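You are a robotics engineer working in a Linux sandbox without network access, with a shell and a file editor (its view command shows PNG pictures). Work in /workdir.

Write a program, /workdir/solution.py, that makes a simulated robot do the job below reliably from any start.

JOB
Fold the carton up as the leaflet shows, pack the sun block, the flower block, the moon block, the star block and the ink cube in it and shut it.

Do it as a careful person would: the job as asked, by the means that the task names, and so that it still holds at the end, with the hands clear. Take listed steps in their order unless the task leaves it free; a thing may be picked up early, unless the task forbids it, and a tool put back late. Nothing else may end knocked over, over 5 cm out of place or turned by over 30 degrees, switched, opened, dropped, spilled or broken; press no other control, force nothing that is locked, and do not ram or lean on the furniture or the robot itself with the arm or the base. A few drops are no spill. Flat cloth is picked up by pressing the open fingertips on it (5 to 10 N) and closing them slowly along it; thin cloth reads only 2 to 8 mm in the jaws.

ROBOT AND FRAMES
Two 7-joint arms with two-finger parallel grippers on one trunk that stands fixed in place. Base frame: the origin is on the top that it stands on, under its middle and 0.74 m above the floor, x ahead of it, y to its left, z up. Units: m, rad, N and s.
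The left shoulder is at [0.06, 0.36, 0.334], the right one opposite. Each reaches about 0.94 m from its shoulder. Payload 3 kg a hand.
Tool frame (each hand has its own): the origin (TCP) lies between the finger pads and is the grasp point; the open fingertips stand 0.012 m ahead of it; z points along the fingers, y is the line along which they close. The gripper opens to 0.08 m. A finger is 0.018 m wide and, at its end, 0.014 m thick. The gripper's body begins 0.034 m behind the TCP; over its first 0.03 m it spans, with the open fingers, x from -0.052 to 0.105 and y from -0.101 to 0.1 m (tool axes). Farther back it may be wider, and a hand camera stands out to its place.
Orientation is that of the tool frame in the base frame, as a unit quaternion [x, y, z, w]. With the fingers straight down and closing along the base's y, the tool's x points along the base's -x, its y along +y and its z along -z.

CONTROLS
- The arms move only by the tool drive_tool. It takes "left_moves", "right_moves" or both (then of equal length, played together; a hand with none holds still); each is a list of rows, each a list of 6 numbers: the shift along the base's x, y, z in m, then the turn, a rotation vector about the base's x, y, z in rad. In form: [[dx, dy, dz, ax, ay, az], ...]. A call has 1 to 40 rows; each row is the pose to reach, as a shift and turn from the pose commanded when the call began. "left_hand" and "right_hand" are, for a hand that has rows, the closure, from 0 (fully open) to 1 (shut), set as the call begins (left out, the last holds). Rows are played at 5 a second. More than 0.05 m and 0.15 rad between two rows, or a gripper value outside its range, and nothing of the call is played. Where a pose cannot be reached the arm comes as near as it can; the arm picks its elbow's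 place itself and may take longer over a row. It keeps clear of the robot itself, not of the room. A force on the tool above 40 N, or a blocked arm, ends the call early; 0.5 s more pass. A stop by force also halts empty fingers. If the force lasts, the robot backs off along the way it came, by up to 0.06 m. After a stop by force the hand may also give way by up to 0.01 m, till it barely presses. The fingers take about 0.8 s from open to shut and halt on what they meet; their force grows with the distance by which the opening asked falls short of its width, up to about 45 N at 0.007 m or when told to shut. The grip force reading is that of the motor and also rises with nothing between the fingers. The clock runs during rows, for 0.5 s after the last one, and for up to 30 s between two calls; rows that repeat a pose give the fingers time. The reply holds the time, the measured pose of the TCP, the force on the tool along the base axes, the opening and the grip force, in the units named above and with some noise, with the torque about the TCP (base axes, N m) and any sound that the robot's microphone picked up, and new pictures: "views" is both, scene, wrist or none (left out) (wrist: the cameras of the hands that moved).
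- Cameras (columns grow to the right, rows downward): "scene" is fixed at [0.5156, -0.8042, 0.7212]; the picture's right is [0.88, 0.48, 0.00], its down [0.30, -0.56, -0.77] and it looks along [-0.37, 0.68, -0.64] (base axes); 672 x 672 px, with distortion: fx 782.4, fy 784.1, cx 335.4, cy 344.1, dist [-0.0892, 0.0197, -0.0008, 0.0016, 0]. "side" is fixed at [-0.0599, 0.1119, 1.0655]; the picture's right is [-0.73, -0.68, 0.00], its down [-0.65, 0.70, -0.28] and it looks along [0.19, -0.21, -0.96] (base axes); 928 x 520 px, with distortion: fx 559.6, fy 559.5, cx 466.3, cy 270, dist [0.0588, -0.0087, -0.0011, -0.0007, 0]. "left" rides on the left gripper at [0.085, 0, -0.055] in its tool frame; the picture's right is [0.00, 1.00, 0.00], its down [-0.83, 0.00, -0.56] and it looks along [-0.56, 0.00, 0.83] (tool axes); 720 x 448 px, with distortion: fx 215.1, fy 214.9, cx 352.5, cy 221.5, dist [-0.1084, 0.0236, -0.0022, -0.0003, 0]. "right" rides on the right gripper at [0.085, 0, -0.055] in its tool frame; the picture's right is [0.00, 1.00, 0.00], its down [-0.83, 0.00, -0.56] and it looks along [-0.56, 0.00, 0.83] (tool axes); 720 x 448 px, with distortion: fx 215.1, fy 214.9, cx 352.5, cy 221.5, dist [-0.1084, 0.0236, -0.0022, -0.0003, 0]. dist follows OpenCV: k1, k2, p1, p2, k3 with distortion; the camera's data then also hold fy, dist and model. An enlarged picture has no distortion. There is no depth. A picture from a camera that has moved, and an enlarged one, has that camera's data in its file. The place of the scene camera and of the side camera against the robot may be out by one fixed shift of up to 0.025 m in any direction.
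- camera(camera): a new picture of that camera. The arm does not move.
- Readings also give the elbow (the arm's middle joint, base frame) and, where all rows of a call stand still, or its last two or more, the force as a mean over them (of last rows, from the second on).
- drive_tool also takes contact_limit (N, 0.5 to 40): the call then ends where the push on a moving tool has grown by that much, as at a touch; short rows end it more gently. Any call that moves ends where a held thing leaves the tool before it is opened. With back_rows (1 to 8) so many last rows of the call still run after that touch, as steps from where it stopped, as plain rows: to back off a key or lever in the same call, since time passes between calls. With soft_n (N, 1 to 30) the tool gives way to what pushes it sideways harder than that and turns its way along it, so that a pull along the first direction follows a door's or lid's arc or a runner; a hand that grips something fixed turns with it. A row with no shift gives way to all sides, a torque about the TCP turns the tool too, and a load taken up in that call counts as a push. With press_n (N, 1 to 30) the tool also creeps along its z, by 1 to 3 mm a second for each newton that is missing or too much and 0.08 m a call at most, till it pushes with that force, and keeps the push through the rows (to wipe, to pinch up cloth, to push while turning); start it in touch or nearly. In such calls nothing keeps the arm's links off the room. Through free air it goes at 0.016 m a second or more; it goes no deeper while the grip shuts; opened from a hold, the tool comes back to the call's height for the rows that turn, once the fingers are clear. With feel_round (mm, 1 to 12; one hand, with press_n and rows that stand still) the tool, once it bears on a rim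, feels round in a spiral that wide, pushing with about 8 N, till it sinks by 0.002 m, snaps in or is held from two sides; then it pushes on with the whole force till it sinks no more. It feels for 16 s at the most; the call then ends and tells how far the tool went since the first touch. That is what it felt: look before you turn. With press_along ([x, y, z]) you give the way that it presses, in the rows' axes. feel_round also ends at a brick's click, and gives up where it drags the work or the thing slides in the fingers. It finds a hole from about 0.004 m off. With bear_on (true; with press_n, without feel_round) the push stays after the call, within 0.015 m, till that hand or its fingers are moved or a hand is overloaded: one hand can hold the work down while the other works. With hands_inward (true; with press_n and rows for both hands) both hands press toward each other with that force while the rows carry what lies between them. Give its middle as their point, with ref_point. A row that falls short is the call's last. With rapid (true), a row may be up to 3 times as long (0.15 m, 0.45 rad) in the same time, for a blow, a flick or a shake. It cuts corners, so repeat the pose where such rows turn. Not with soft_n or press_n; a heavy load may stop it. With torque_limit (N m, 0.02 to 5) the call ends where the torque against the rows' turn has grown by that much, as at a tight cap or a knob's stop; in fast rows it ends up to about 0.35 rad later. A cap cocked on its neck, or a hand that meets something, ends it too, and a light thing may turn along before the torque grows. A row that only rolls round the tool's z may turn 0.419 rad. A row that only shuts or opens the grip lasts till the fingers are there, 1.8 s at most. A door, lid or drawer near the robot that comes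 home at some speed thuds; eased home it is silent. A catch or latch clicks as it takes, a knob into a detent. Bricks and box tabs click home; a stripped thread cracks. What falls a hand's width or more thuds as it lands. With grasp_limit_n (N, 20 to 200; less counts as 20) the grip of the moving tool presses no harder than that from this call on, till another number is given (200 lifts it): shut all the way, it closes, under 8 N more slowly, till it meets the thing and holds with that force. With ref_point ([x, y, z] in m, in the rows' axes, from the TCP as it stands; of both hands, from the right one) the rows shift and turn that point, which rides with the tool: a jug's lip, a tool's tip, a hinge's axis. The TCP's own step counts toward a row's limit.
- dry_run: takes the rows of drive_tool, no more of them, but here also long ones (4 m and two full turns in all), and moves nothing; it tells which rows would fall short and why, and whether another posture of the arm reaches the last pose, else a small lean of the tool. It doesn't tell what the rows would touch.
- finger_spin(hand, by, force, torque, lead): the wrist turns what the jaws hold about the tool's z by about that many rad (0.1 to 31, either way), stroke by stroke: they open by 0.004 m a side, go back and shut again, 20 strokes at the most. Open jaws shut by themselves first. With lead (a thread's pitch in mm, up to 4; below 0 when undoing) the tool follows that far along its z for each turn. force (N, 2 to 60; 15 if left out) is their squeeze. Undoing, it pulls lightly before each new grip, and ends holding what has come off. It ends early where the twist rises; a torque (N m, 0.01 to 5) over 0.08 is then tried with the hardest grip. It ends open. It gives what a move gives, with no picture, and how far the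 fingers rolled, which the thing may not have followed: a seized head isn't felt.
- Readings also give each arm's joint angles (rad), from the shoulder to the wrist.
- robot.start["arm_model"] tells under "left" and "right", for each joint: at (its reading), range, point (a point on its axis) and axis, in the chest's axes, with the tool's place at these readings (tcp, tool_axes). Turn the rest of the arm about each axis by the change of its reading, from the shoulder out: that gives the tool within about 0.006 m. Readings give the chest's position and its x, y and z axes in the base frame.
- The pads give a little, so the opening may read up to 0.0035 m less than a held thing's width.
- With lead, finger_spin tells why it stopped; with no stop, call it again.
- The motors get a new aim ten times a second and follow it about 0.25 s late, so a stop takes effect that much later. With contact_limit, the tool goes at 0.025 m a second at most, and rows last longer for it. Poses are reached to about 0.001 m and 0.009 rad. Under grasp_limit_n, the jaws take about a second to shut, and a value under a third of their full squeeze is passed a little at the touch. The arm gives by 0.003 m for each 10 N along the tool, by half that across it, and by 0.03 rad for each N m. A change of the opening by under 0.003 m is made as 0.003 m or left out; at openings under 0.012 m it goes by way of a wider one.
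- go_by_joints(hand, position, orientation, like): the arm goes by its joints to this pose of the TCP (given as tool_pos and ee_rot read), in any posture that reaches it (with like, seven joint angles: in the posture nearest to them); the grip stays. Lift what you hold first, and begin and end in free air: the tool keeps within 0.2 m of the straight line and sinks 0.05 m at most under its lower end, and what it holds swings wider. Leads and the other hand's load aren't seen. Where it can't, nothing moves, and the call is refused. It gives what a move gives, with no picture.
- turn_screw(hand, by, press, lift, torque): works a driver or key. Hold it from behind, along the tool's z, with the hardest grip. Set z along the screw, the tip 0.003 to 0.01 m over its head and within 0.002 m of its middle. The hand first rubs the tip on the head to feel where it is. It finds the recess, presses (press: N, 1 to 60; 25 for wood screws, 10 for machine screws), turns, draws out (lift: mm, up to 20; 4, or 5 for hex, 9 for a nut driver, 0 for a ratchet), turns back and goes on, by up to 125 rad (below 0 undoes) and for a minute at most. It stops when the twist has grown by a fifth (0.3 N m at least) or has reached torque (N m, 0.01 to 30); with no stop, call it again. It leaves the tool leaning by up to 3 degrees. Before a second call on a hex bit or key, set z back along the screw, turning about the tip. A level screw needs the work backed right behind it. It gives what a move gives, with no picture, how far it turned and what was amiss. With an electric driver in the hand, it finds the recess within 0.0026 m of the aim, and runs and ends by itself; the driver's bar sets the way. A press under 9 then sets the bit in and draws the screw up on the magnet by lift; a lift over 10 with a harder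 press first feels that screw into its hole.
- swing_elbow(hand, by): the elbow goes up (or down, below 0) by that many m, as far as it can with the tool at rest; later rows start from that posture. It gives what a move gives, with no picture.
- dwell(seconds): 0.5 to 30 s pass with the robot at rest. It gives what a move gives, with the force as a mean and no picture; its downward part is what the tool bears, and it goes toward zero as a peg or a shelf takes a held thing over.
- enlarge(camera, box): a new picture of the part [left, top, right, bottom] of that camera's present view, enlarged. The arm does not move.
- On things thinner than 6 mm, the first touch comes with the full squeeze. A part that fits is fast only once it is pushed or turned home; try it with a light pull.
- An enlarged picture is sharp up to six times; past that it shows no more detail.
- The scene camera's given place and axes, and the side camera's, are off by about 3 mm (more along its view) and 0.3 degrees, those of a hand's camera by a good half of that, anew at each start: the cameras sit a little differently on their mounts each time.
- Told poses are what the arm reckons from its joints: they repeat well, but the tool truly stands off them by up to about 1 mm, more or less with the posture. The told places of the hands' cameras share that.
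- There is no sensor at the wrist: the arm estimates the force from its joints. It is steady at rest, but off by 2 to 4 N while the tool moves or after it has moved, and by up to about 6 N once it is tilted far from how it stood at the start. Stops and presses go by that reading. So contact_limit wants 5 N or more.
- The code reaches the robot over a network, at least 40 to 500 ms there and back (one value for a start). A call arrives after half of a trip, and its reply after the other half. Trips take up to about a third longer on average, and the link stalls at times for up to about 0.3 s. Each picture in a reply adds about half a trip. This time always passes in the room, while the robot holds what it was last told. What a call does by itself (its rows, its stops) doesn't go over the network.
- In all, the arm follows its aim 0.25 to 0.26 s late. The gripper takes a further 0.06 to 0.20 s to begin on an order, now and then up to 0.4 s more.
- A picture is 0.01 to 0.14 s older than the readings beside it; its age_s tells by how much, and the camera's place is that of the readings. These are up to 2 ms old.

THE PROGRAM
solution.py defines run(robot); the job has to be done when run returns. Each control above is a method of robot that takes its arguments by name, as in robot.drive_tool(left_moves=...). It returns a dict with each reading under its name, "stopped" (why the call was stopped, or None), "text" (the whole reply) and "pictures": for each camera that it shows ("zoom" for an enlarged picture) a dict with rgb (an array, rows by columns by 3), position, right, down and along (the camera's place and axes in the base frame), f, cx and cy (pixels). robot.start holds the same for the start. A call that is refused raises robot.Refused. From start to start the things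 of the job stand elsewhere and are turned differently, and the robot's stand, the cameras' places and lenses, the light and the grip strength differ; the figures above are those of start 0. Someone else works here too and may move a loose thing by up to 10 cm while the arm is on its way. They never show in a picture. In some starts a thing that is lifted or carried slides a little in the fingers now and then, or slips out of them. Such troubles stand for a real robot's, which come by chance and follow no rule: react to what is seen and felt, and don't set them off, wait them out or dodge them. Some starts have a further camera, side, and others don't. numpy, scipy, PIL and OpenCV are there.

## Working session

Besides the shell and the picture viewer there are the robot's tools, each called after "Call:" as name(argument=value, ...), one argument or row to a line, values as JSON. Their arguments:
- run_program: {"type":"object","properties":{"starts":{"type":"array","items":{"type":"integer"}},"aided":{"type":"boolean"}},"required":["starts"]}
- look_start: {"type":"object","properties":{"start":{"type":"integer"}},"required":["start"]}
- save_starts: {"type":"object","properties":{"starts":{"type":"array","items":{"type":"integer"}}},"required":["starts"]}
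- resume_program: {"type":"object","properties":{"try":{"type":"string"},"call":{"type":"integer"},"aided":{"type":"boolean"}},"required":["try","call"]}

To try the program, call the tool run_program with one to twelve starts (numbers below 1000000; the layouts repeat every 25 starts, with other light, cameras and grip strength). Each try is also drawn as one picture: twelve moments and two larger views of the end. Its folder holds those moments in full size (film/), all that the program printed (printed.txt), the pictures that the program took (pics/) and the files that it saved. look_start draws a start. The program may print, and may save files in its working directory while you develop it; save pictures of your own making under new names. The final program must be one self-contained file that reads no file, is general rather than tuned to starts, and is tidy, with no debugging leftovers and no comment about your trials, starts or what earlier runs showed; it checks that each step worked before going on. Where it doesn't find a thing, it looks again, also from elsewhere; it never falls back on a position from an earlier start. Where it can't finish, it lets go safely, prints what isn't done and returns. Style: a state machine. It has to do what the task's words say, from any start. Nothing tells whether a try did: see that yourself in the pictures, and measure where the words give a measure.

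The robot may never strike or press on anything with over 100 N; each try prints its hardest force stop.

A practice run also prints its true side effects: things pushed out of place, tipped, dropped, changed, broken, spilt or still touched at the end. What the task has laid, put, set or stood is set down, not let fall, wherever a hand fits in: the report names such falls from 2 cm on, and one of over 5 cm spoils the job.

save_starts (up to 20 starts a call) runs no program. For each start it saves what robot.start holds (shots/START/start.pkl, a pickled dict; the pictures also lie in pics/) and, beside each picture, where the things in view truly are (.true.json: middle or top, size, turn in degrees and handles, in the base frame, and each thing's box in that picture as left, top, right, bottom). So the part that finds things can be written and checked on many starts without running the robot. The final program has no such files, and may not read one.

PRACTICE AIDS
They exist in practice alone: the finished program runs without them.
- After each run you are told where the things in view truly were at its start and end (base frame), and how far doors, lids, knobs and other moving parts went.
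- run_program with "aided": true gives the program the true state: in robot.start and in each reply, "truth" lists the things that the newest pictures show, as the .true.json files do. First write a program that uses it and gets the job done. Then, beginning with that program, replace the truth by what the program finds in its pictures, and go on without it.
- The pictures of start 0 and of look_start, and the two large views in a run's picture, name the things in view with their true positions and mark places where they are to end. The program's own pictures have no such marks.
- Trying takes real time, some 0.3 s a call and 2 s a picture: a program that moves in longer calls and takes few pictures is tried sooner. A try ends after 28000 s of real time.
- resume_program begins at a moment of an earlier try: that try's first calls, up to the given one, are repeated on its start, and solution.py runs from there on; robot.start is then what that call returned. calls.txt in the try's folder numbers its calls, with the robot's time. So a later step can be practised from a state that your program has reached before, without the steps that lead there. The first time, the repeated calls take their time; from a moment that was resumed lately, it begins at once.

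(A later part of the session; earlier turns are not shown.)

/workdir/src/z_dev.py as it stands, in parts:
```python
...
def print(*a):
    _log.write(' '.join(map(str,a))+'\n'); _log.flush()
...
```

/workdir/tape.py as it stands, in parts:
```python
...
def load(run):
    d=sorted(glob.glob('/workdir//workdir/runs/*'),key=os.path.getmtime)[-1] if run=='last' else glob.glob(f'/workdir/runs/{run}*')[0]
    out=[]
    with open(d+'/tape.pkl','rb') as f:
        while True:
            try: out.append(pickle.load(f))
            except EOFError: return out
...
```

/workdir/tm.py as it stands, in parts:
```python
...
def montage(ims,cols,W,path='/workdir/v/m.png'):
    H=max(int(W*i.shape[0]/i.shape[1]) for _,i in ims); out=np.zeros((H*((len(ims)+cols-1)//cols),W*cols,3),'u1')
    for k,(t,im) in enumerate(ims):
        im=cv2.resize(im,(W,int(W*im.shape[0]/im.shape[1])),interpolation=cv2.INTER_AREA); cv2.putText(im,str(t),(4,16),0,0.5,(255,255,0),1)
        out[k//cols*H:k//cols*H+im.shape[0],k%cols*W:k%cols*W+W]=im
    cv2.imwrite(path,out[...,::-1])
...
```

```bash
cd /workdir; cat src/e_job.py src/z_dev.py; cat mk; cat tape.py; cat tm.py; cat lg
```

```text
SIDES = ("near side", "far side")
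WINGS = ("near wing", "far wing")
FRONT = ("front wall", "wall top", "inner wall")


def ears(end):
    return {side: f"{SIDE_NAME[side][:-5]} {'front' if end < 0 else 'back'} ear" for side in (FAR, NEAR)}


class Job:
    """The state machine. A state looks first, and then either hands on to the next state or acts and looks again."""

    VISITS = Counter(place_blank=8, fold_ears=9, pack=14)

    def __init__(self, robot):
        self.arms = Arms(robot)
        self.carton = Carton()
        self.eyes = Eyes(self.arms, self.carton)
        self.hands = Hands(self.arms, self.carton)
        self.leaflet_home = self.tray_home = None

    def standing(self, names, least, most=180):
        return all(least < self.carton.angle[name] < most for name in names)

    def brought_to(self, place):
        """Tells whether the carton is at a work place, and carries it there if not."""
        if self.carton.place.near(place, 8, 3):
            return True
        self.arms.rest("left")
        self.hands.carry(place)
        return False

    def survey(self):
        self.eyes.survey()
        return "clear_leaflet"

    def clear_leaflet(self):
        now = self.eyes.leaflet()
        self.leaflet_home = self.leaflet_home or now
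        if now is None or now.x - LEAFLET_WIDTH / 2 * abs(sin(now.yaw)) > LEAFLET_ASIDE_X - 8:
            return "clear_tray"
        self.hands.slide_leaflet(now, Place(LEAFLET_ASIDE_X, now.y, 0))
        return "clear_leaflet"

    def clear_tray(self):
        now, blocks = self.eyes.tray()
        self.tray_home = self.tray_home or now
        if now.near(TRAY_ASIDE, 10, 4):
            return "place_blank"
        self.hands.slide_tray(now, TRAY_ASIDE, blocks)
        return "clear_tray"

    def place_blank(self):
        self.eyes.look(())
        if self.carton.place.near(SIDES_PLACE, 10, 4):
            return "fold_sides"
        self.hands.drag_blank(SIDES_PLACE)
        return "place_blank"

    def fold_sides(self):
        self.hands.fold_pair(SIDE_PAIR, SIDES_PLACE)
        self.eyes.look(SIDES)
        if not self.standing(SIDES, 65):
            raise Trouble("sides")
        return "fold_ears"

    def fold_ears(self):
        for end in (-1, 1):
            flat = [side for side, name in ears(end).items() if not self.standing([name], 72)]
            if flat:
                if self.brought_to(EARS_PLACE[end]):
                    self.hands.fold_ears(end, flat)
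                self.eyes.look([*SIDES, *ears(end).values()])
                return "fold_ears"
        return "fold_front"

    def fold_front(self):
        self.arms.rest("left")
        self.hands.fold_front()
        self.eyes.look([*SIDES, *FRONT])
        return "fold_wings"

    def fold_wings(self):
        if self.standing(WINGS, 80):
            return "fold_back"
        if self.brought_to(WINGS_PLACE):
            self.hands.fold_pair(WING_PAIR)
        self.eyes.look(WINGS)
        return "fold_wings"

    def fold_back(self):
        if self.standing(["back wall"], 20):
            return "fold_flap"
        if not self.brought_to(ROCK_PLACE):
            self.eyes.look(())
            return "fold_back"
        self.arms.park_left()
        self.hands.fold_back()
        self.eyes.look(["back wall"], "right")
        return "fold_back"

    def fold_flap(self):
        if self.standing(["flap"], 55):
            return "pack"
        self.hands.fold_flap()
        self.eyes.look(["back wall", "flap"], "right")
        return "fold_flap"

    def pack(self):
        packed = self.eyes.packed()
        if len(packed) == 5:
            return "shut"
        block = self.eyes.next_block()
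        self.hands.pack(block, SPOTS[len(packed)])
        return "pack"

    def shut(self):
        self.hands.shut()
        self.eyes.look(["back wall", "lid"])
        return "put_back"

    def put_back(self):
        self.arms.rest("left")
        self.hands.push_box(80)
        self.eyes.look(["lid"])
        return "return_tray"

    def return_tray(self):
        now, blocks = self.eyes.tray()
        if now.near(self.tray_home, 15, 6):
            return "return_leaflet"
        self.hands.slide_tray(now, self.tray_home, blocks)
        return "return_tray"

    def return_leaflet(self):
        now = self.leaflet_home and self.eyes.leaflet()
        if now is None or now.near(self.leaflet_home, 15, 6):
            self.arms.rest("right", "left")
            return None
        self.hands.slide_leaflet(now, self.leaflet_home)
        return "return_leaflet"


def run(robot):
    job = Job(robot)
    state, visits = "survey", Counter()
    while state:
        visits[state] += 1
        if visits[state] > (Job.VISITS[state] or 4):
            print("too often", state)
            return
        print("STATE", state)
        state = getattr(job, state)()

# ---- practice only ----
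import pickle as _pk, traceback as _tb, builtins as _bi
np.set_printoptions(precision=1,suppress=True,linewidth=200)
_log=open('log.txt','w'); _T={}; _tape=None
def print(*a):
    _log.write(' '.join(map(str,a))+'\n'); _log.flush()
def _mir(eyes,x,y,yaw): return Place(x,-y,-yaw) if eyes.arms.mirrored else Place(x,y,yaw)
def _truth(eyes,name):
    t=_T.get(name)
    if not t: return None
    x,y,yaw=t['centre'][0]*1000,t['centre'][1]*1000,t['yaw']
    if 'leaflet' in name: yaw=wrapped(yaw+90,180); x,y=x-96*cos(yaw),y-96*sin(yaw)
    if 'tray' in name: yaw=wrapped(yaw,180)
    return _mir(eyes,x,y,yaw)
def _truth_blocks(eyes): return [_truth(eyes,n) for n in _T if n.endswith(' block') or n=='ink cube']
def _truth_angles(mirrored):
    far,near=('right','left') if mirrored else ('left','right')
    N={'front wall':'front wall','wall top':'wall top','inner wall':'inner wall','back wall':'back wall','lid':'lid','lid flap':'flap'}
    for a,b in ((far,'far'),(near,'near')): N.update({a+' side':b+' side',a+' front ear':b+' front ear',a+' back ear':b+' back ear',a+' lid wing':b+' wing'})
    return {b:_T['carton '+a]['now'] for a,b in N.items() if 'carton '+a in _T}
def _truth_place(mirrored):
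    t=_T['carton']; x,y,yaw=t['centre'][0]*1000,t['centre'][1]*1000,t['yaw']
    return Place(x,-y,(180-yaw)%360) if mirrored else Place(x,y,yaw%360)
def _short(A): return ' '.join(f"{''.join(w[0] for w in n.split())}={a:.0f}" for n,a in A.items() if abs(a)>2)
def _truth_carton(eyes):
    A=_truth_angles(eyes.arms.mirrored)
    for n,a in A.items(): eyes.carton.angle[n]=a
    p=_truth_place(eyes.arms.mirrored); print('  truth',np.array(p),_short(A)); return p
def _peek(arms,cam='left'):
    arms.robot.camera(camera=cam); print('  peek',np.array(_truth_place(arms.mirrored)),round(_T['carton']['centre'][2]*1000),_short(_truth_angles(arms.mirrored)))
_inner=run
class _Tape:
    def __init__(s,robot):
        s._r=robot; s._n=0; s.Refused=robot.Refused; s._old=[]; s._f=open('tape.pkl','wb')
        if _RESUME:
            with open(_RESUME[0],'rb') as f: s._old=[_pk.load(f) for _ in range(_RESUME[1]+1)]
            s.start=s._unpack(s._old[0][2]); _pk.dump(s._old[0],s._f)
        else:
            s.start=robot.start; _pk.dump(('start',{},s._pack(robot.start)),s._f)
        s._note('start',{},s.start)
    def _pack(s,o):
        o=dict(o)
        if o.get('pictures'): o['pictures']={k:{**c,'rgb':cv2.imencode('.png',c['rgb'])[1].tobytes()} for k,c in o['pictures'].items()}
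        return o
    def _unpack(s,o):
        o=dict(o)
        if o.get('pictures'): o['pictures']={k:{**c,'rgb':cv2.imdecode(np.frombuffer(c['rgb'],'u1'),1)} for k,c in o['pictures'].items()}
        return o
    def _note(s,name,kw,o):
        for t in o.get('truth') or []: _T[t['name']]=t
        hs=[h for h in HANDS if h+'_moves' in kw or kw.get('hand')==h]; f=lambda a,k=1:','.join(f'{x*k:.0f}' for x in a)
        ex=[l for l in o.get('text','').split('\n') if 'heard' in l or 'out of reach' in l]
        print(f"#{s._n} {name[:5]}",*(f"{h[0]}={f(o[h+'_tool_pos'],1000)} F={f(o[h+'_wrist_force'])} op={o[h+'_opening']*1000:.0f}" for h in hs),*(['STOP',o['stopped'][:120]] if o.get('stopped') else []),*ex)
        return o
    def __getattr__(s,name):
        def call(**kw):
            s._n+=1
            if s._n<len(s._old):
                e=s._old[s._n]; _pk.dump(e,s._f); s._f.flush()
                if e[0]!=name: print('REPLAY MISMATCH',s._n,e[0],name); raise SystemExit
                for k in ('left_moves','right_moves'):
                    if (k in kw)!=(k in e[1]) or k in kw and np.abs(np.array(kw[k][-1])-e[1][k][-1]).max()>3e-4: print('REPLAY DIFFERS',s._n,k)
                if s._n==len(s._old)-1: print('=== live from here')
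                if 'refused' in e[2]: raise s.Refused(e[2]['refused'])
                return s._note(name,kw,s._unpack(e[2]))
            try: o=getattr(s._r,name)(**kw)
            except s.Refused as x:
                print(f'#{s._n} REFUSED',x); _pk.dump((name,kw,{'refused':str(x)}),s._f); s._f.flush(); raise
            _pk.dump((name,kw,s._pack(o)),s._f); s._f.flush(); return s._note(name,kw,o)
        return call
def run(robot):
    try: _inner(_Tape(robot))
    except SystemExit: pass
    except Exception: print(_tb.format_exc())
#!/bin/bash
# mk [run call] : practice build
cd /workdir
if [ -n "$1" ]; then R="('$(ls -d /workdir/runs/$1*)/tape.pkl',$2)"; else R=None; fi
(cat src/a_base.py src/b_view.py src/c_model.py src/c2_eyes.py src/d_steps.py src/e_job.py; echo "_RESUME=$R"; cat src/z_dev.py) > solution.py
python3 -m py_compile solution.py && echo ok $R
import pickle,sys,glob,os
def load(run):
    d=sorted(glob.glob('/workdir//workdir/runs/*'),key=os.path.getmtime)[-1] if run=='last' else glob.glob(f'/workdir/runs/{run}*')[0]
    out=[]
    with open(d+'/tape.pkl','rb') as f:
        while True:
            try: out.append(pickle.load(f))
            except EOFError: return out
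if __name__=='__main__':
    T=load(sys.argv[1])
    for n in sys.argv[2:]: print(n,T[int(n)][0]); print(T[int(n)][2].get('text',T[int(n)][2])[:1500])
"tm.py RUN COLS W call,call,... [camera]: montage of a tape's pictures -> v/m.png"
import sys,cv2,numpy as np
from tape import load
def montage(ims,cols,W,path='/workdir/v/m.png'):
    H=max(int(W*i.shape[0]/i.shape[1]) for _,i in ims); out=np.zeros((H*((len(ims)+cols-1)//cols),W*cols,3),'u1')
    for k,(t,im) in enumerate(ims):
        im=cv2.resize(im,(W,int(W*im.shape[0]/im.shape[1])),interpolation=cv2.INTER_AREA); cv2.putText(im,str(t),(4,16),0,0.5,(255,255,0),1)
        out[k//cols*H:k//cols*H+im.shape[0],k%cols*W:k%cols*W+W]=im
    cv2.imwrite(path,out[...,::-1])
if __name__=='__main__':
    T=load(sys.argv[1]); ims=[]
    for n in sys.argv[4].split(','):
        P=T[int(n)][2]['pictures']; c=P[sys.argv[5]] if len(sys.argv)>5 else list(P.values())[0]; ims.append((n,cv2.imdecode(np.frombuffer(c['rgb'],'u1'),1))); print(n,ims[-1][1].shape,round(c['f']),end='; ')
    montage(ims,int(sys.argv[2]),int(sys.argv[3]))
#!/bin/bash
# lg RUN [all] : states, truths and troubles of a run
f=$(ls -d /workdir/runs/$1*|tail -1); echo $f
if grep -q '=== live' $f/log.txt; then sed -n '/=== live/,$p' $f/log.txt; else cat $f/log.txt; fi | if [ -n "$2" ]; then sed -n "/^#$2 /,/^#$3 /p"; else awk '/^#/{n=$1; if($0~/STOP|REFUSED|reach|heard/)print; next} /^STATE/{if($2!=s)print n,$0; s=$2; next} {print n,$0}'; fi | grep -v "^#[0-9]*  *[~^]*$\|^#[0-9]*     " | cut -c1-220
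```

```bash
cd /workdir; mkdir -p bak; cp -r src bak/src_0610; python3 - <<'E'
from tape import load
T=load('076_start120')
for i,(n,kw,r) in enumerate(T):
    if r.get('pictures'):
        print(i,n,kw if n!='drive_tool' else '',{k:(round(c['f']),) for k,c in r['pictures'].items()})
print([ (k,v) for k,v in list(T[0][2]['pictures'].values())[0].items() if k!='rgb'])
i=[i for i,t in enumerate(T) if t[0]=='enlarge'][0]
print([ (k,v) for k,v in list(T[i][2]['pictures'].values())[0].items() if k!='rgb'])
for t in T[i][2]['truth']: print(t)
E
ls runs | tail -40; du -sh runs
```

```text
0 start {} {'scene': (732,), 'right': (215,), 'left': (215,), 'side': (707,)}
4 camera {'camera': 'left'} {'left': (215,)}
7 camera {'camera': 'left'} {'left': (215,)}
17 camera {'camera': 'left'} {'left': (215,)}
20 enlarge {'camera': 'right', 'box': [163, 47, 579, 306]} {'zoom': (328,)}
29 enlarge {'camera': 'right', 'box': [164, 47, 580, 306]} {'zoom': (328,)}
32 enlarge {'camera': 'left', 'box': [110, 32, 572, 319]} {'zoom': (294,)}
42 enlarge {'camera': 'left', 'box': [111, 33, 572, 320]} {'zoom': (295,)}
52 enlarge {'camera': 'left', 'box': [116, 47, 538, 310]} {'zoom': (324,)}
62 enlarge {'camera': 'left', 'box': [128, 59, 521, 303]} {'zoom': (349,)}
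72 enlarge {'camera': 'left', 'box': [130, 59, 518, 301]} {'zoom': (353,)}
82 enlarge {'camera': 'left', 'box': [141, 68, 509, 297]} {'zoom': (375,)}
114 enlarge {'camera': 'left', 'box': [150, 72, 513, 298]} {'zoom': (382,)}
125 enlarge {'camera': 'left', 'box': [170, 72, 536, 299]} {'zoom': (378,)}
148 enlarge {'camera': 'left', 'box': [169, 72, 533, 299]} {'zoom': (380,)}
159 enlarge {'camera': 'left', 'box': [169, 71, 534, 299]} {'zoom': (379,)}
182 enlarge {'camera': 'left', 'box': [170, 72, 535, 299]} {'zoom': (379,)}
219 enlarge {'camera': 'left', 'box': [127, 78, 470, 292]} {'zoom': (400,)}
230 enlarge {'camera': 'left', 'box': [183, 79, 521, 290]} {'zoom': (414,)}
262 enlarge {'camera': 'left', 'box': [184, 80, 521, 290]} {'zoom': (415,)}
273 enlarge {'camera': 'left', 'box': [159, 67, 531, 299]} {'zoom': (371,)}
287 enlarge {'camera': 'right', 'box': [90, 0, 486, 247]} {'zoom': (344,)}
298 enlarge {'camera': 'right', 'box': [90, 0, 484, 245]} {'zoom': (346,)}
300 enlarge {'camera': 'right', 'box': [218, 117, 486, 284]} {'zoom': (542,)}
302 enlarge {'camera': 'right', 'box': [153, 48, 569, 307]} {'zoom': (328,)}
304 enlarge {'camera': 'right', 'box': [243, 127, 464, 265]} {'zoom': (668,)}
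313 enlarge {'camera': 'right', 'box': [218, 116, 487, 283]} {'zoom': (539,)}
315 enlarge {'camera': 'right', 'box': [153, 47, 568, 305]} {'zoom': (329,)}
317 enlarge {'camera': 'right', 'box': [241, 127, 462, 264]} {'zoom': (668,)}
326 enlarge {'camera': 'right', 'box': [220, 117, 487, 283]} {'zoom': (544,)}
328 enlarge {'camera': 'right', 'box': [154, 47, 571, 306]} {'zoom': (327,)}
330 enlarge {'camera': 'right', 'box': [242, 127, 462, 264]} {'zoom': (672,)}
339 enlarge {'camera': 'right', 'box': [218, 116, 487, 284]} {'zoom': (539,)}
341 enlarge {'camera': 'right', 'box': [152, 48, 567, 306]} {'zoom': (329,)}
343 enlarge {'camera': 'right', 'box': [243, 127, 463, 264]} {'zoom': (672,)}
352 enlarge {'camera': 'right', 'box': [218, 117, 486, 284]} {'zoom': (542,)}
354 enlarge {'camera': 'right', 'box': [153, 47, 569, 306]} {'zoom': (328,)}
356 enlarge {'camera': 'right', 'box': [242, 128, 461, 265]} {'zoom': (675,)}
365 enlarge {'camera': 'right', 'box': [219, 117, 486, 283]} {'zoom': (544,)}
390 enlarge {'camera': 'left', 'box': [152, 62, 537, 301]} {'zoom': (357,)}
400 enlarge {'camera': 'left', 'box': [154, 63, 536, 301]} {'zoom': (360,)}
403 enlarge {'camera': 'right', 'box': [162, 47, 578, 306]} {'zoom': (328,)}
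412 enlarge {'camera': 'right', 'box': [163, 46, 579, 306]} {'zoom': (328,)}
415 camera {'camera': 'left'} {'left': (215,)}
425 camera {'camera': 'left'} {'left': (215,)}
[('position', array([ 0.1984, -0.7946,  0.662 ])), ('right', array([ 0.9925, -0.1219,  0.    ])), ('down', array([-0.0763, -0.6216, -0.7796])), ('along', array([ 0.095 ,  0.7738, -0.6263])), ('f', 731.5), ('cx', 335.4), ('cy', 344.1), ('fy', 733.1), ('dist', array([-0.0892,  0.0197, -0.0008,  0.0016,  0.    ])), ('model', 'radial'), ('age_s', 0.019)]
[('position', array([0.2007, 0.0451, 0.2555])), ('right', array([-1.    , -0.0031, -0.002 ])), ('down', array([-0.0038,  0.8269,  0.5624])), ('along', array([-1.000e-04,  5.624e-01, -8.269e-01])), ('f', 328.3), ('cx', 326.3), ('cy', 301.9), ('age_s', 0.022)]
{'name': 'carton', 'centre': [0.244, -0.093, 0.002], 'size': [0.163, 0.143, 0.003], 'yaw': -165.0, 'tilt': 0, 'foot_top_z': [0.0, 0.003]}
{'name': 'sun block', 'centre': [0.041, 0.163, 0.014], 'size': [0.03, 0.03, 0.02], 'yaw': -95.0, 'tilt': 0, 'foot_top_z': [0.004, 0.024]}
{'name': 'carton inside', 'top': [0.245, -0.095, 0.003], 'size': [0.136, 0.106], 'yaw': -165.0}
{'name': 'flower block', 'centre': [0.102, 0.158, 0.014], 'size': [0.03, 0.03, 0.02], 'yaw': -95.0, 'tilt': 0, 'foot_top_z': [0.004, 0.024]}
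{'name': 'moon block', 'centre': [0.223, 0.149, 0.014], 'size': [0.03, 0.03, 0.02], 'yaw': -95.0, 'tilt': 0, 'foot_top_z': [0.004, 0.024]}
{'name': 'star block', 'centre': [0.284, 0.144, 0.014], 'size': [0.03, 0.03, 0.02], 'yaw': -95.0, 'tilt': 0, 'foot_top_z': [0.004, 0.024]}
{'name': 'ink cube', 'centre': [0.162, 0.153, 0.014], 'size': [0.031, 0.031, 0.02], 'yaw': -95.0, 'tilt': 0, 'foot_top_z': [0.004, 0.024]}
{'name': 'order tray', 'centre': [0.162, 0.153, 0.005], 'size': [0.31, 0.075, 0.01], 'yaw': -5.0, 'tilt': 0, 'foot_top_z': [0.0, 0.01]}
{'name': 'carton inner wall', 'centre': [0.205, 0.053, 0.002], 'handles': [[0.201, 0.069, 0.002]], 'moves': 'turns', 'axis': [0.97, 0.26, 0.0], 'pivot': [0.211, 0.03, 0.002], 'now': 0.0, 'shut_open': [90.0, 0.0]}
{'name': 'carton wall top', 'centre': [0.212, 0.027, 0.002], 'moves': 'turns', 'axis': [0.97, 0.26, 0.0], 'pivot': [0.213, 0.023, 0.002], 'now': -0.0, 'shut_open': [90.0, 0.0]}
{'name': 'carton front wall', 'centre': [0.219, 0.0, 0.002], 'moves': 'turns', 'axis': [0.97, 0.26, 0.0], 'pivot': [0.226, -0.024, 0.002], 'now': -0.0, 'shut_open': [90.0, 0.0]}
{'name': 'carton left front ear', 'centre': [0.322, 0.028, 0.002], 'handles': [[0.306, 0.047, 0.002]], 'moves': 'turns', 'axis': [0.97, 0.26, 0.0], 'pivot': [0.33, 0.0, 0.002], 'now': -0.0, 'shut_open': [90.0, 0.0]}
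{'name': 'carton right front ear', 'centre': [0.117, -0.027, 0.002], 'handles': [[0.115, -0.004, 0.002]], 'moves': 'turns', 'axis': [0.97, 0.26, 0.0], 'pivot': [0.124, -0.055, 0.002], 'now': -0.0, 'shut_open': [90.0, 0.0]}
{'name': 'yellow t-shirt', 'centre': [0.481, 0.35, 0.036], 'corners': [[0.38, 0.4, 0.008], [0.528, 0.232, 0.012], [0.58, 0.315, 0.006], [0.41, 0.449, 0.008]], 'top_z': 0.115, 'own_corners': [[0.402, 0.345, 0.005], [0.474, 0.353, 0.005], [0.53, 0.251, 0.005], [0.426, 0.426, 0.005]], 'lies_open': 0.2, 'neck': [0.565, 0.327, 0.009]}
{'name': 'carton left side', 'centre': [0.347, -0.066, 0.002], 'moves': 'turns', 'axis': [0.26, -0.97, 0.0], 'pivot': [0.323, -0.072, 0.002], 'now': -0.0, 'shut_open': [90.0, 0.0]}
{'name': 'carton right side', 'centre': [0.142, -0.121, 0.002], 'moves': 'turns', 'axis': [-0.26, 0.97, 0.0], 'pivot': [0.166, -0.114, 0.002], 'now': -0.0, 'shut_open': [90.0, 0.0]}
053_start20
054_start20
055_start20
056_start20
057_start7
058_start7
059_start7
060_start7
061_start7
062_start7
063_start7
064_start7
065_start7
066_start7
067_start7
071_start104
071_start105
071_start120
071_start122
072_start120
073_start120
074_start120
075_start120
076_start101
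076_start105
076_start120
076_start124
077_start101
078_start109
078_start111
078_start118
078_start130
078_start132
078_start145
079_start114
079_start123
079_start134
079_start143
079_start145
079_start155
2.0G	runs
```

```bash
cd /workdir; python3 tm.py 076_start120 3 640 4,7,20,32,82,114,148,182,219
```

```text
4 (448, 720, 3) 215; 7 (448, 720, 3) 215; 20 (450, 720, 3) 328; 32 (450, 720, 3) 294; 82 (450, 720, 3) 375; 114 (450, 720, 3) 382; 148 (450, 720, 3) 380; 182 (450, 720, 3) 379; 219 (450, 720, 3) 400; 
```

View /workdir/v/m.png

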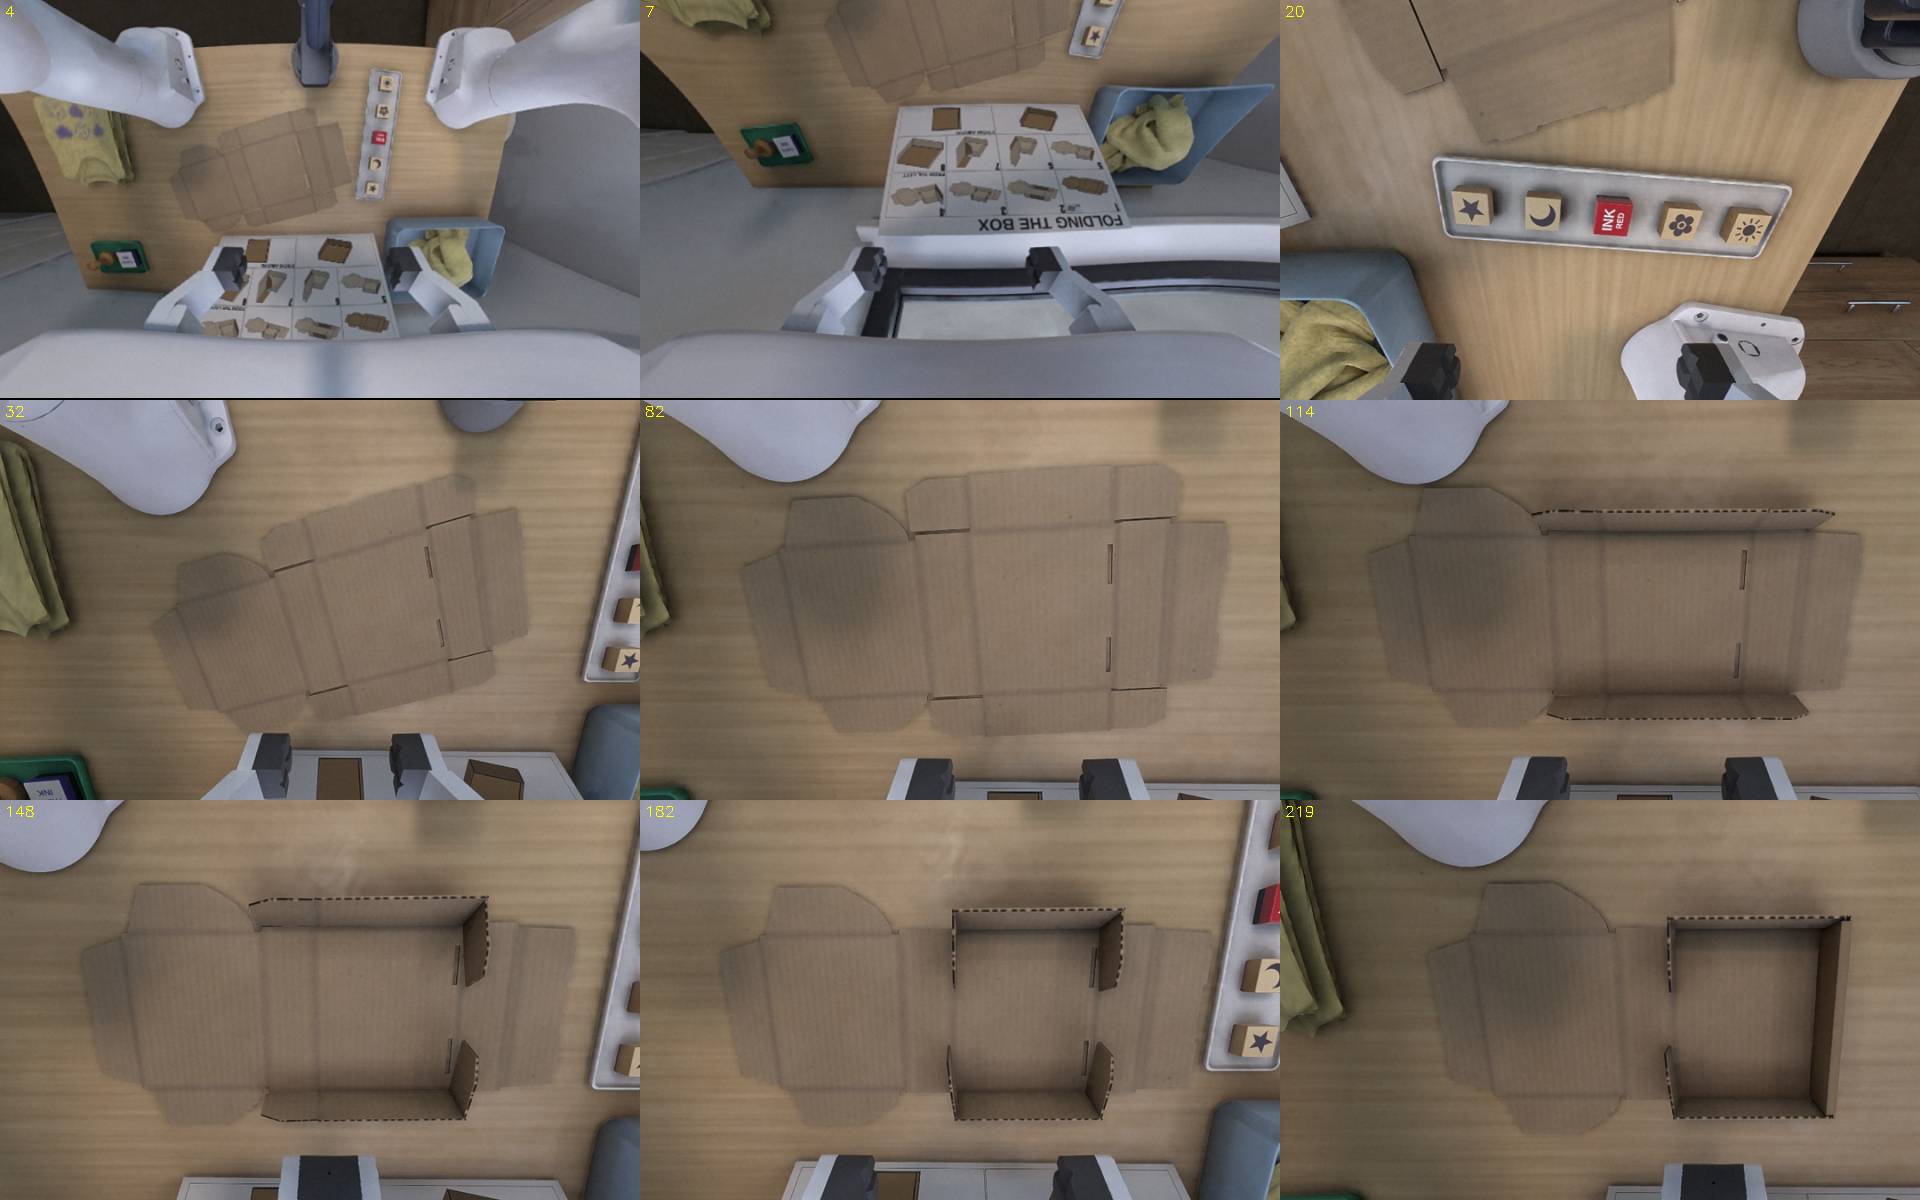

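```bash
cd /workdir; python3 tm.py 076_start120 3 640 262,287,298,300,302,304,365,390,403
```

```text
262 (450, 720, 3) 415; 287 (450, 720, 3) 344; 298 (450, 720, 3) 346; 300 (450, 720, 3) 542; 302 (450, 720, 3) 328; 304 (450, 720, 3) 668; 365 (450, 720, 3) 544; 390 (450, 720, 3) 357; 403 (450, 720, 3) 328; 
```

View /workdir/v/m.png

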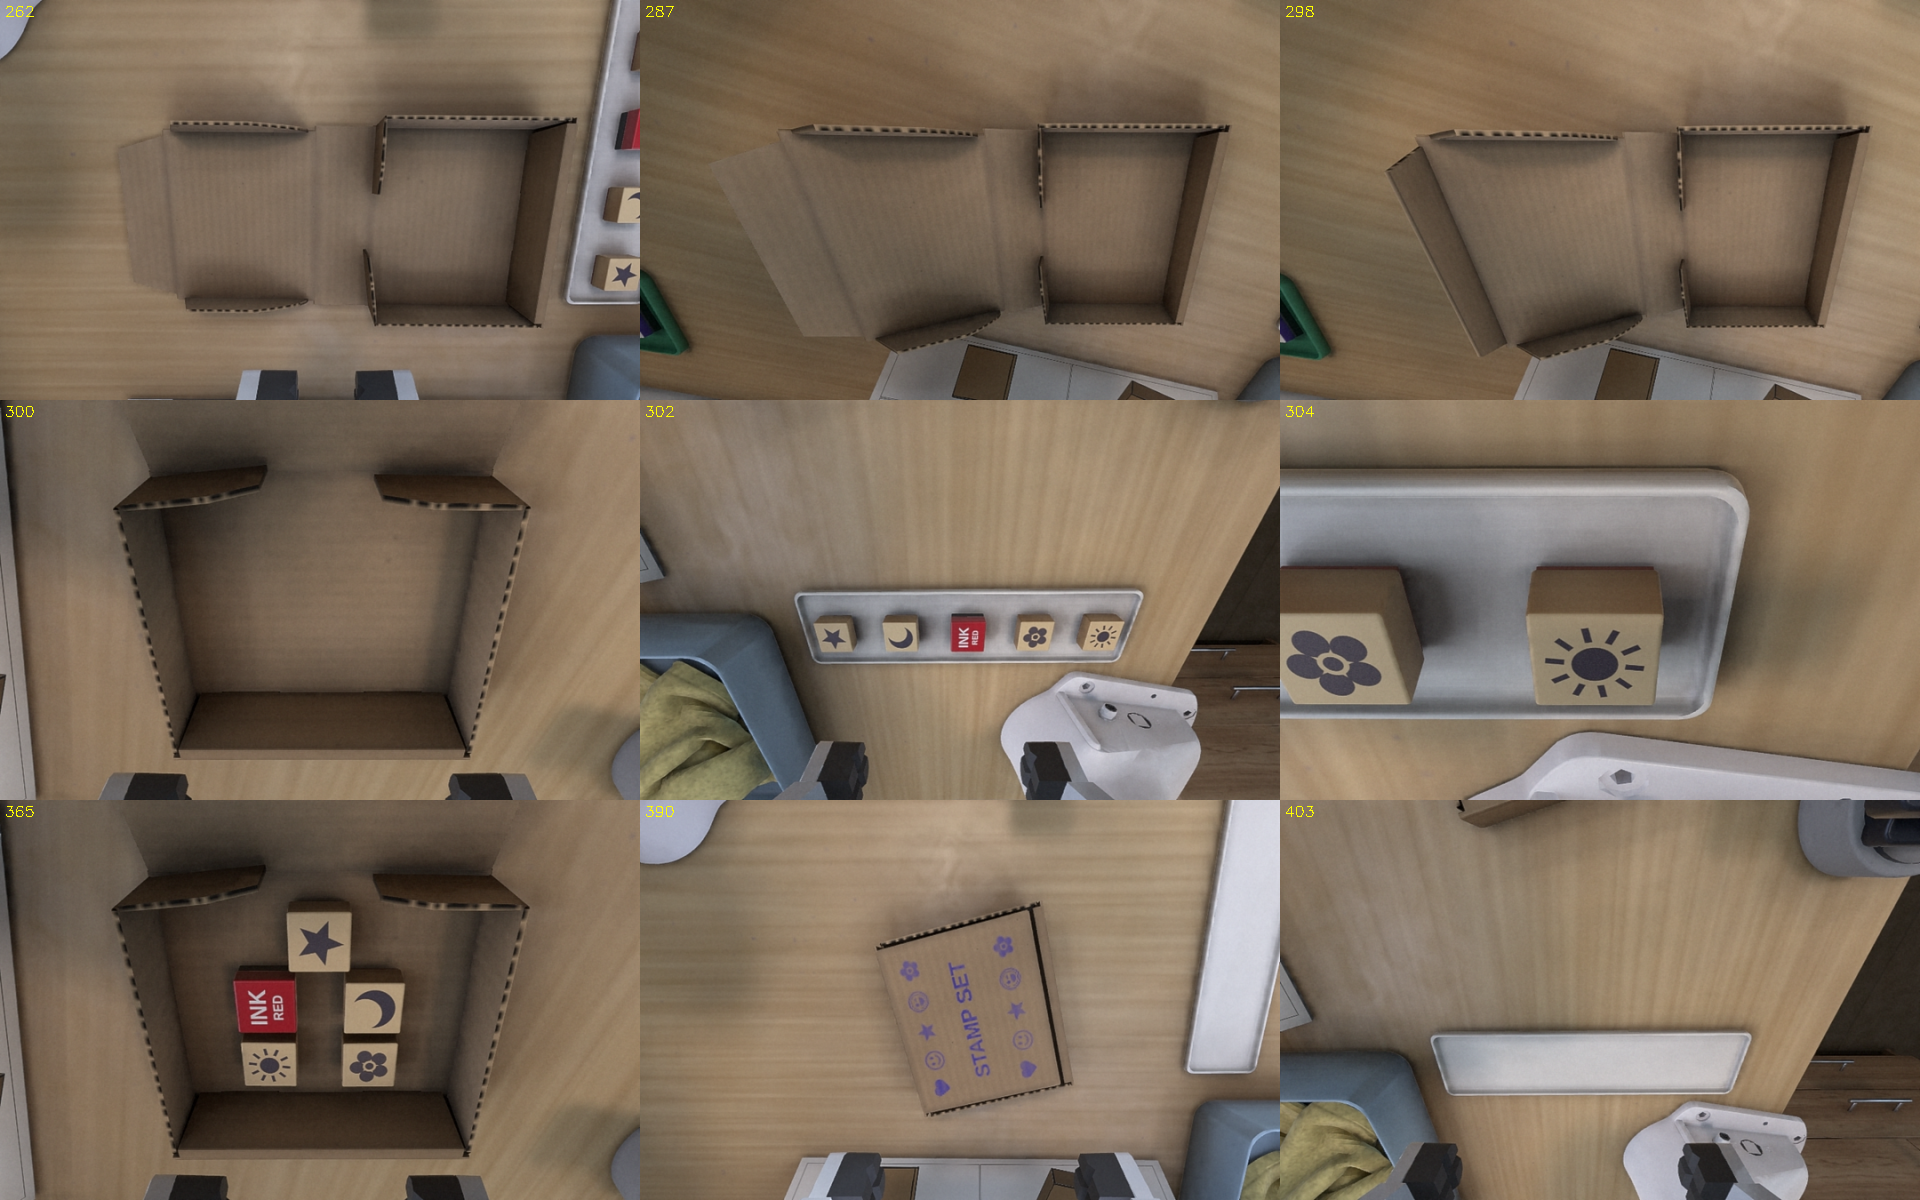

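```bash
cd /workdir; cat > dev/data.py <<'E'
"Collects every hand picture of the tapes with the truth at that time -> dev/pics.pkl"
import sys,glob,pickle,os
sys.path.insert(0,'/workdir')
from tape import load
out=[];seen=set()
for d in sorted(glob.glob('/workdir/runs/*')):
    n=os.path.basename(d)
    if int(n[:3])<int(sys.argv[1]) or not os.path.exists(d+'/tape.pkl'): continue
    T=load(n); truth={}
    for i,(name,kw,r) in enumerate(T):
        for t in r.get('truth') or []: truth[t['name']]=t
        if name in('camera','enlarge') and r.get('pictures'):
            p=list(r['pictures'].values())[0]
            h=hash(p['rgb'])
            if h in seen: continue
            seen.add(h)
            out.append(dict(run=n,i=i,name=name,hand=kw['camera'],pic=p,truth=dict(truth),fresh=[t['name'] for t in r.get('truth') or []],opening=r.get(kw['camera']+'_opening'),
                 reply={k:v for k,v in r.items() if k not in('pictures','truth','text')}))
pickle.dump(out,open('/workdir/dev/pics.pkl','wb'))
from collections import Counter
print(Counter(o['run'] for o in out))
E
python3 dev/data.py 67; cat > dev/vl.py <<'E'
import pickle,cv2,numpy as np,sys
sys.path.insert(0,'/workdir')
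from tm import montage
D=pickle.load(open('/workdir/dev/pics.pkl','rb'))
def pic(d): return {**d['pic'],'rgb':cv2.imdecode(np.frombuffer(d['pic']['rgb'],'u1'),1)}
def get(run,i): return [d for d in D if d['run'].startswith(run) and d['i']==i][0]
E
python3 - <<'E'
import sys; sys.path.insert(0,'dev')
from vl import *
ims=[]
for run in ['067','071_start104','071_start122','076_start105','078_start109','078_start111','078_start130','079_start114']:
    d=[d for d in D if d['run'].startswith(run) and d['name']=='enlarge' and d['hand']=='left'][0]
    rgb=pic(d)['rgb']; L=np.log(cv2.GaussianBlur(rgb.astype('f4'),(0,0),1.2)+2)
    a=L[...,0]-L[...,1]; b=L[...,1]-L[...,2]
    def show(x,s): 
        x=x-np.median(x); return np.dstack([np.clip(128+x*s,0,255).astype('u1')]*3)
    ims+=[(run,rgb),('a',show(a,2000)),('b',show(b,1000)),('a-.5b',show(a-.5*b,2000))]
montage(ims,4,480)
E
```

```text
Counter({'067_start7': 46, '076_start120': 44, '071_start104': 42, '071_start122': 40, '074_start120': 32, '077_start101': 30, '075_start120': 26, '076_start105': 13, '078_start109': 13, '078_start118': 13, '078_start130': 13, '076_start101': 12, '072_start120': 11, '078_start145': 11, '079_start155': 11, '076_start124': 8, '078_start132': 8, '079_start123': 8, '079_start145': 8, '073_start120': 7, '078_start111': 7, '079_start114': 7, '079_start134': 7, '079_start143': 7, '071_start105': 6, '071_start120': 6})
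```

View /workdir/v/m.png

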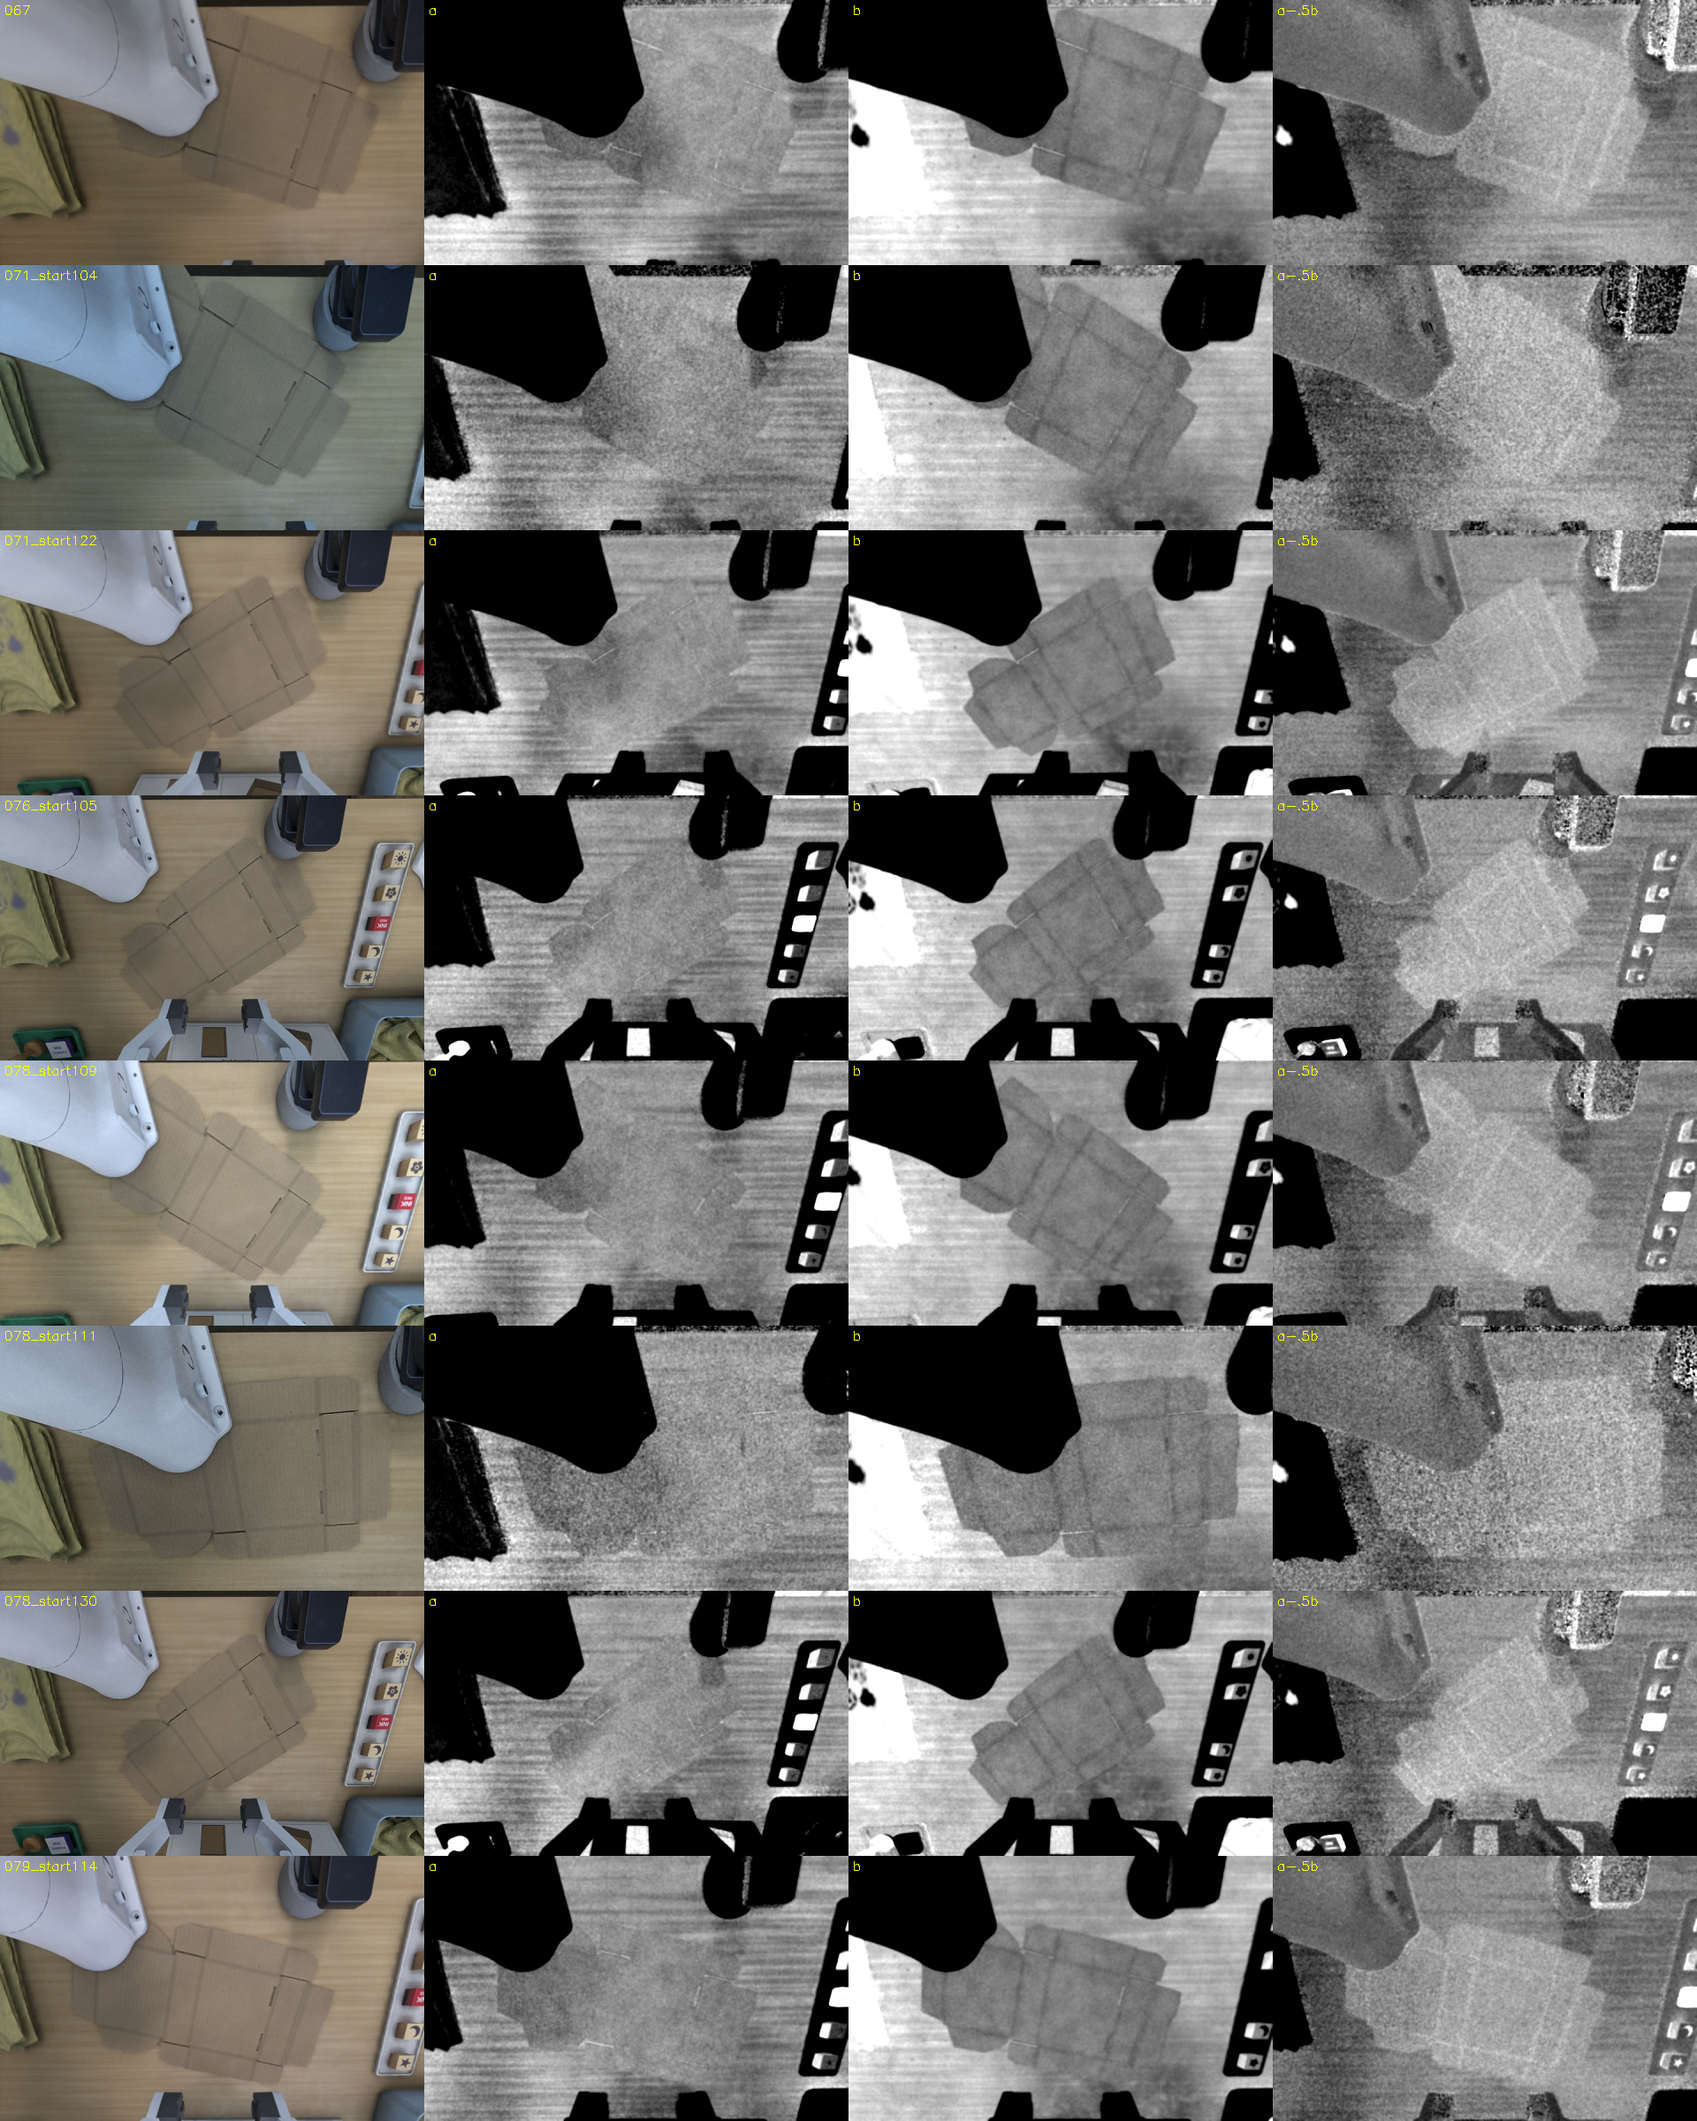

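```bash
cd /workdir; python3 - <<'E'
import sys; sys.path.insert(0,'dev')
from vl import *
print([(d['i'],d['hand'][0]) for d in D if d['run']=='071_start104'])
ims=[]
for run,i in [('076_start120',k) for k in (148,219,262,287,298,365,390,302,7)]:
    d=get(run,i)
    rgb=pic(d)['rgb']; L=np.log(cv2.GaussianBlur(rgb.astype('f4'),(0,0),1.0)+2)
    b=L[...,1]-L[...,2]
    def show(x,s): 
        x=x-np.median(x); return np.dstack([np.clip(128+x*s,0,255).astype('u1')]*3)
    ims+=[(i,show(b,700))]
montage(ims,3,600)
E
```

```text
[(4, 'l'), (7, 'l'), (17, 'l'), (27, 'l'), (30, 'r'), (39, 'r'), (42, 'l'), (51, 'l'), (59, 'l'), (91, 'l'), (102, 'l'), (125, 'l'), (136, 'l'), (159, 'l'), (200, 'l'), (211, 'l'), (243, 'l'), (254, 'l'), (268, 'r'), (279, 'r'), (281, 'r'), (283, 'r'), (285, 'r'), (294, 'r'), (296, 'r'), (298, 'r'), (307, 'r'), (309, 'r'), (311, 'r'), (320, 'r'), (322, 'r'), (324, 'r'), (333, 'r'), (335, 'r'), (337, 'r'), (346, 'r'), (371, 'l'), (381, 'l'), (384, 'r'), (393, 'r'), (396, 'l'), (406, 'l')]
```

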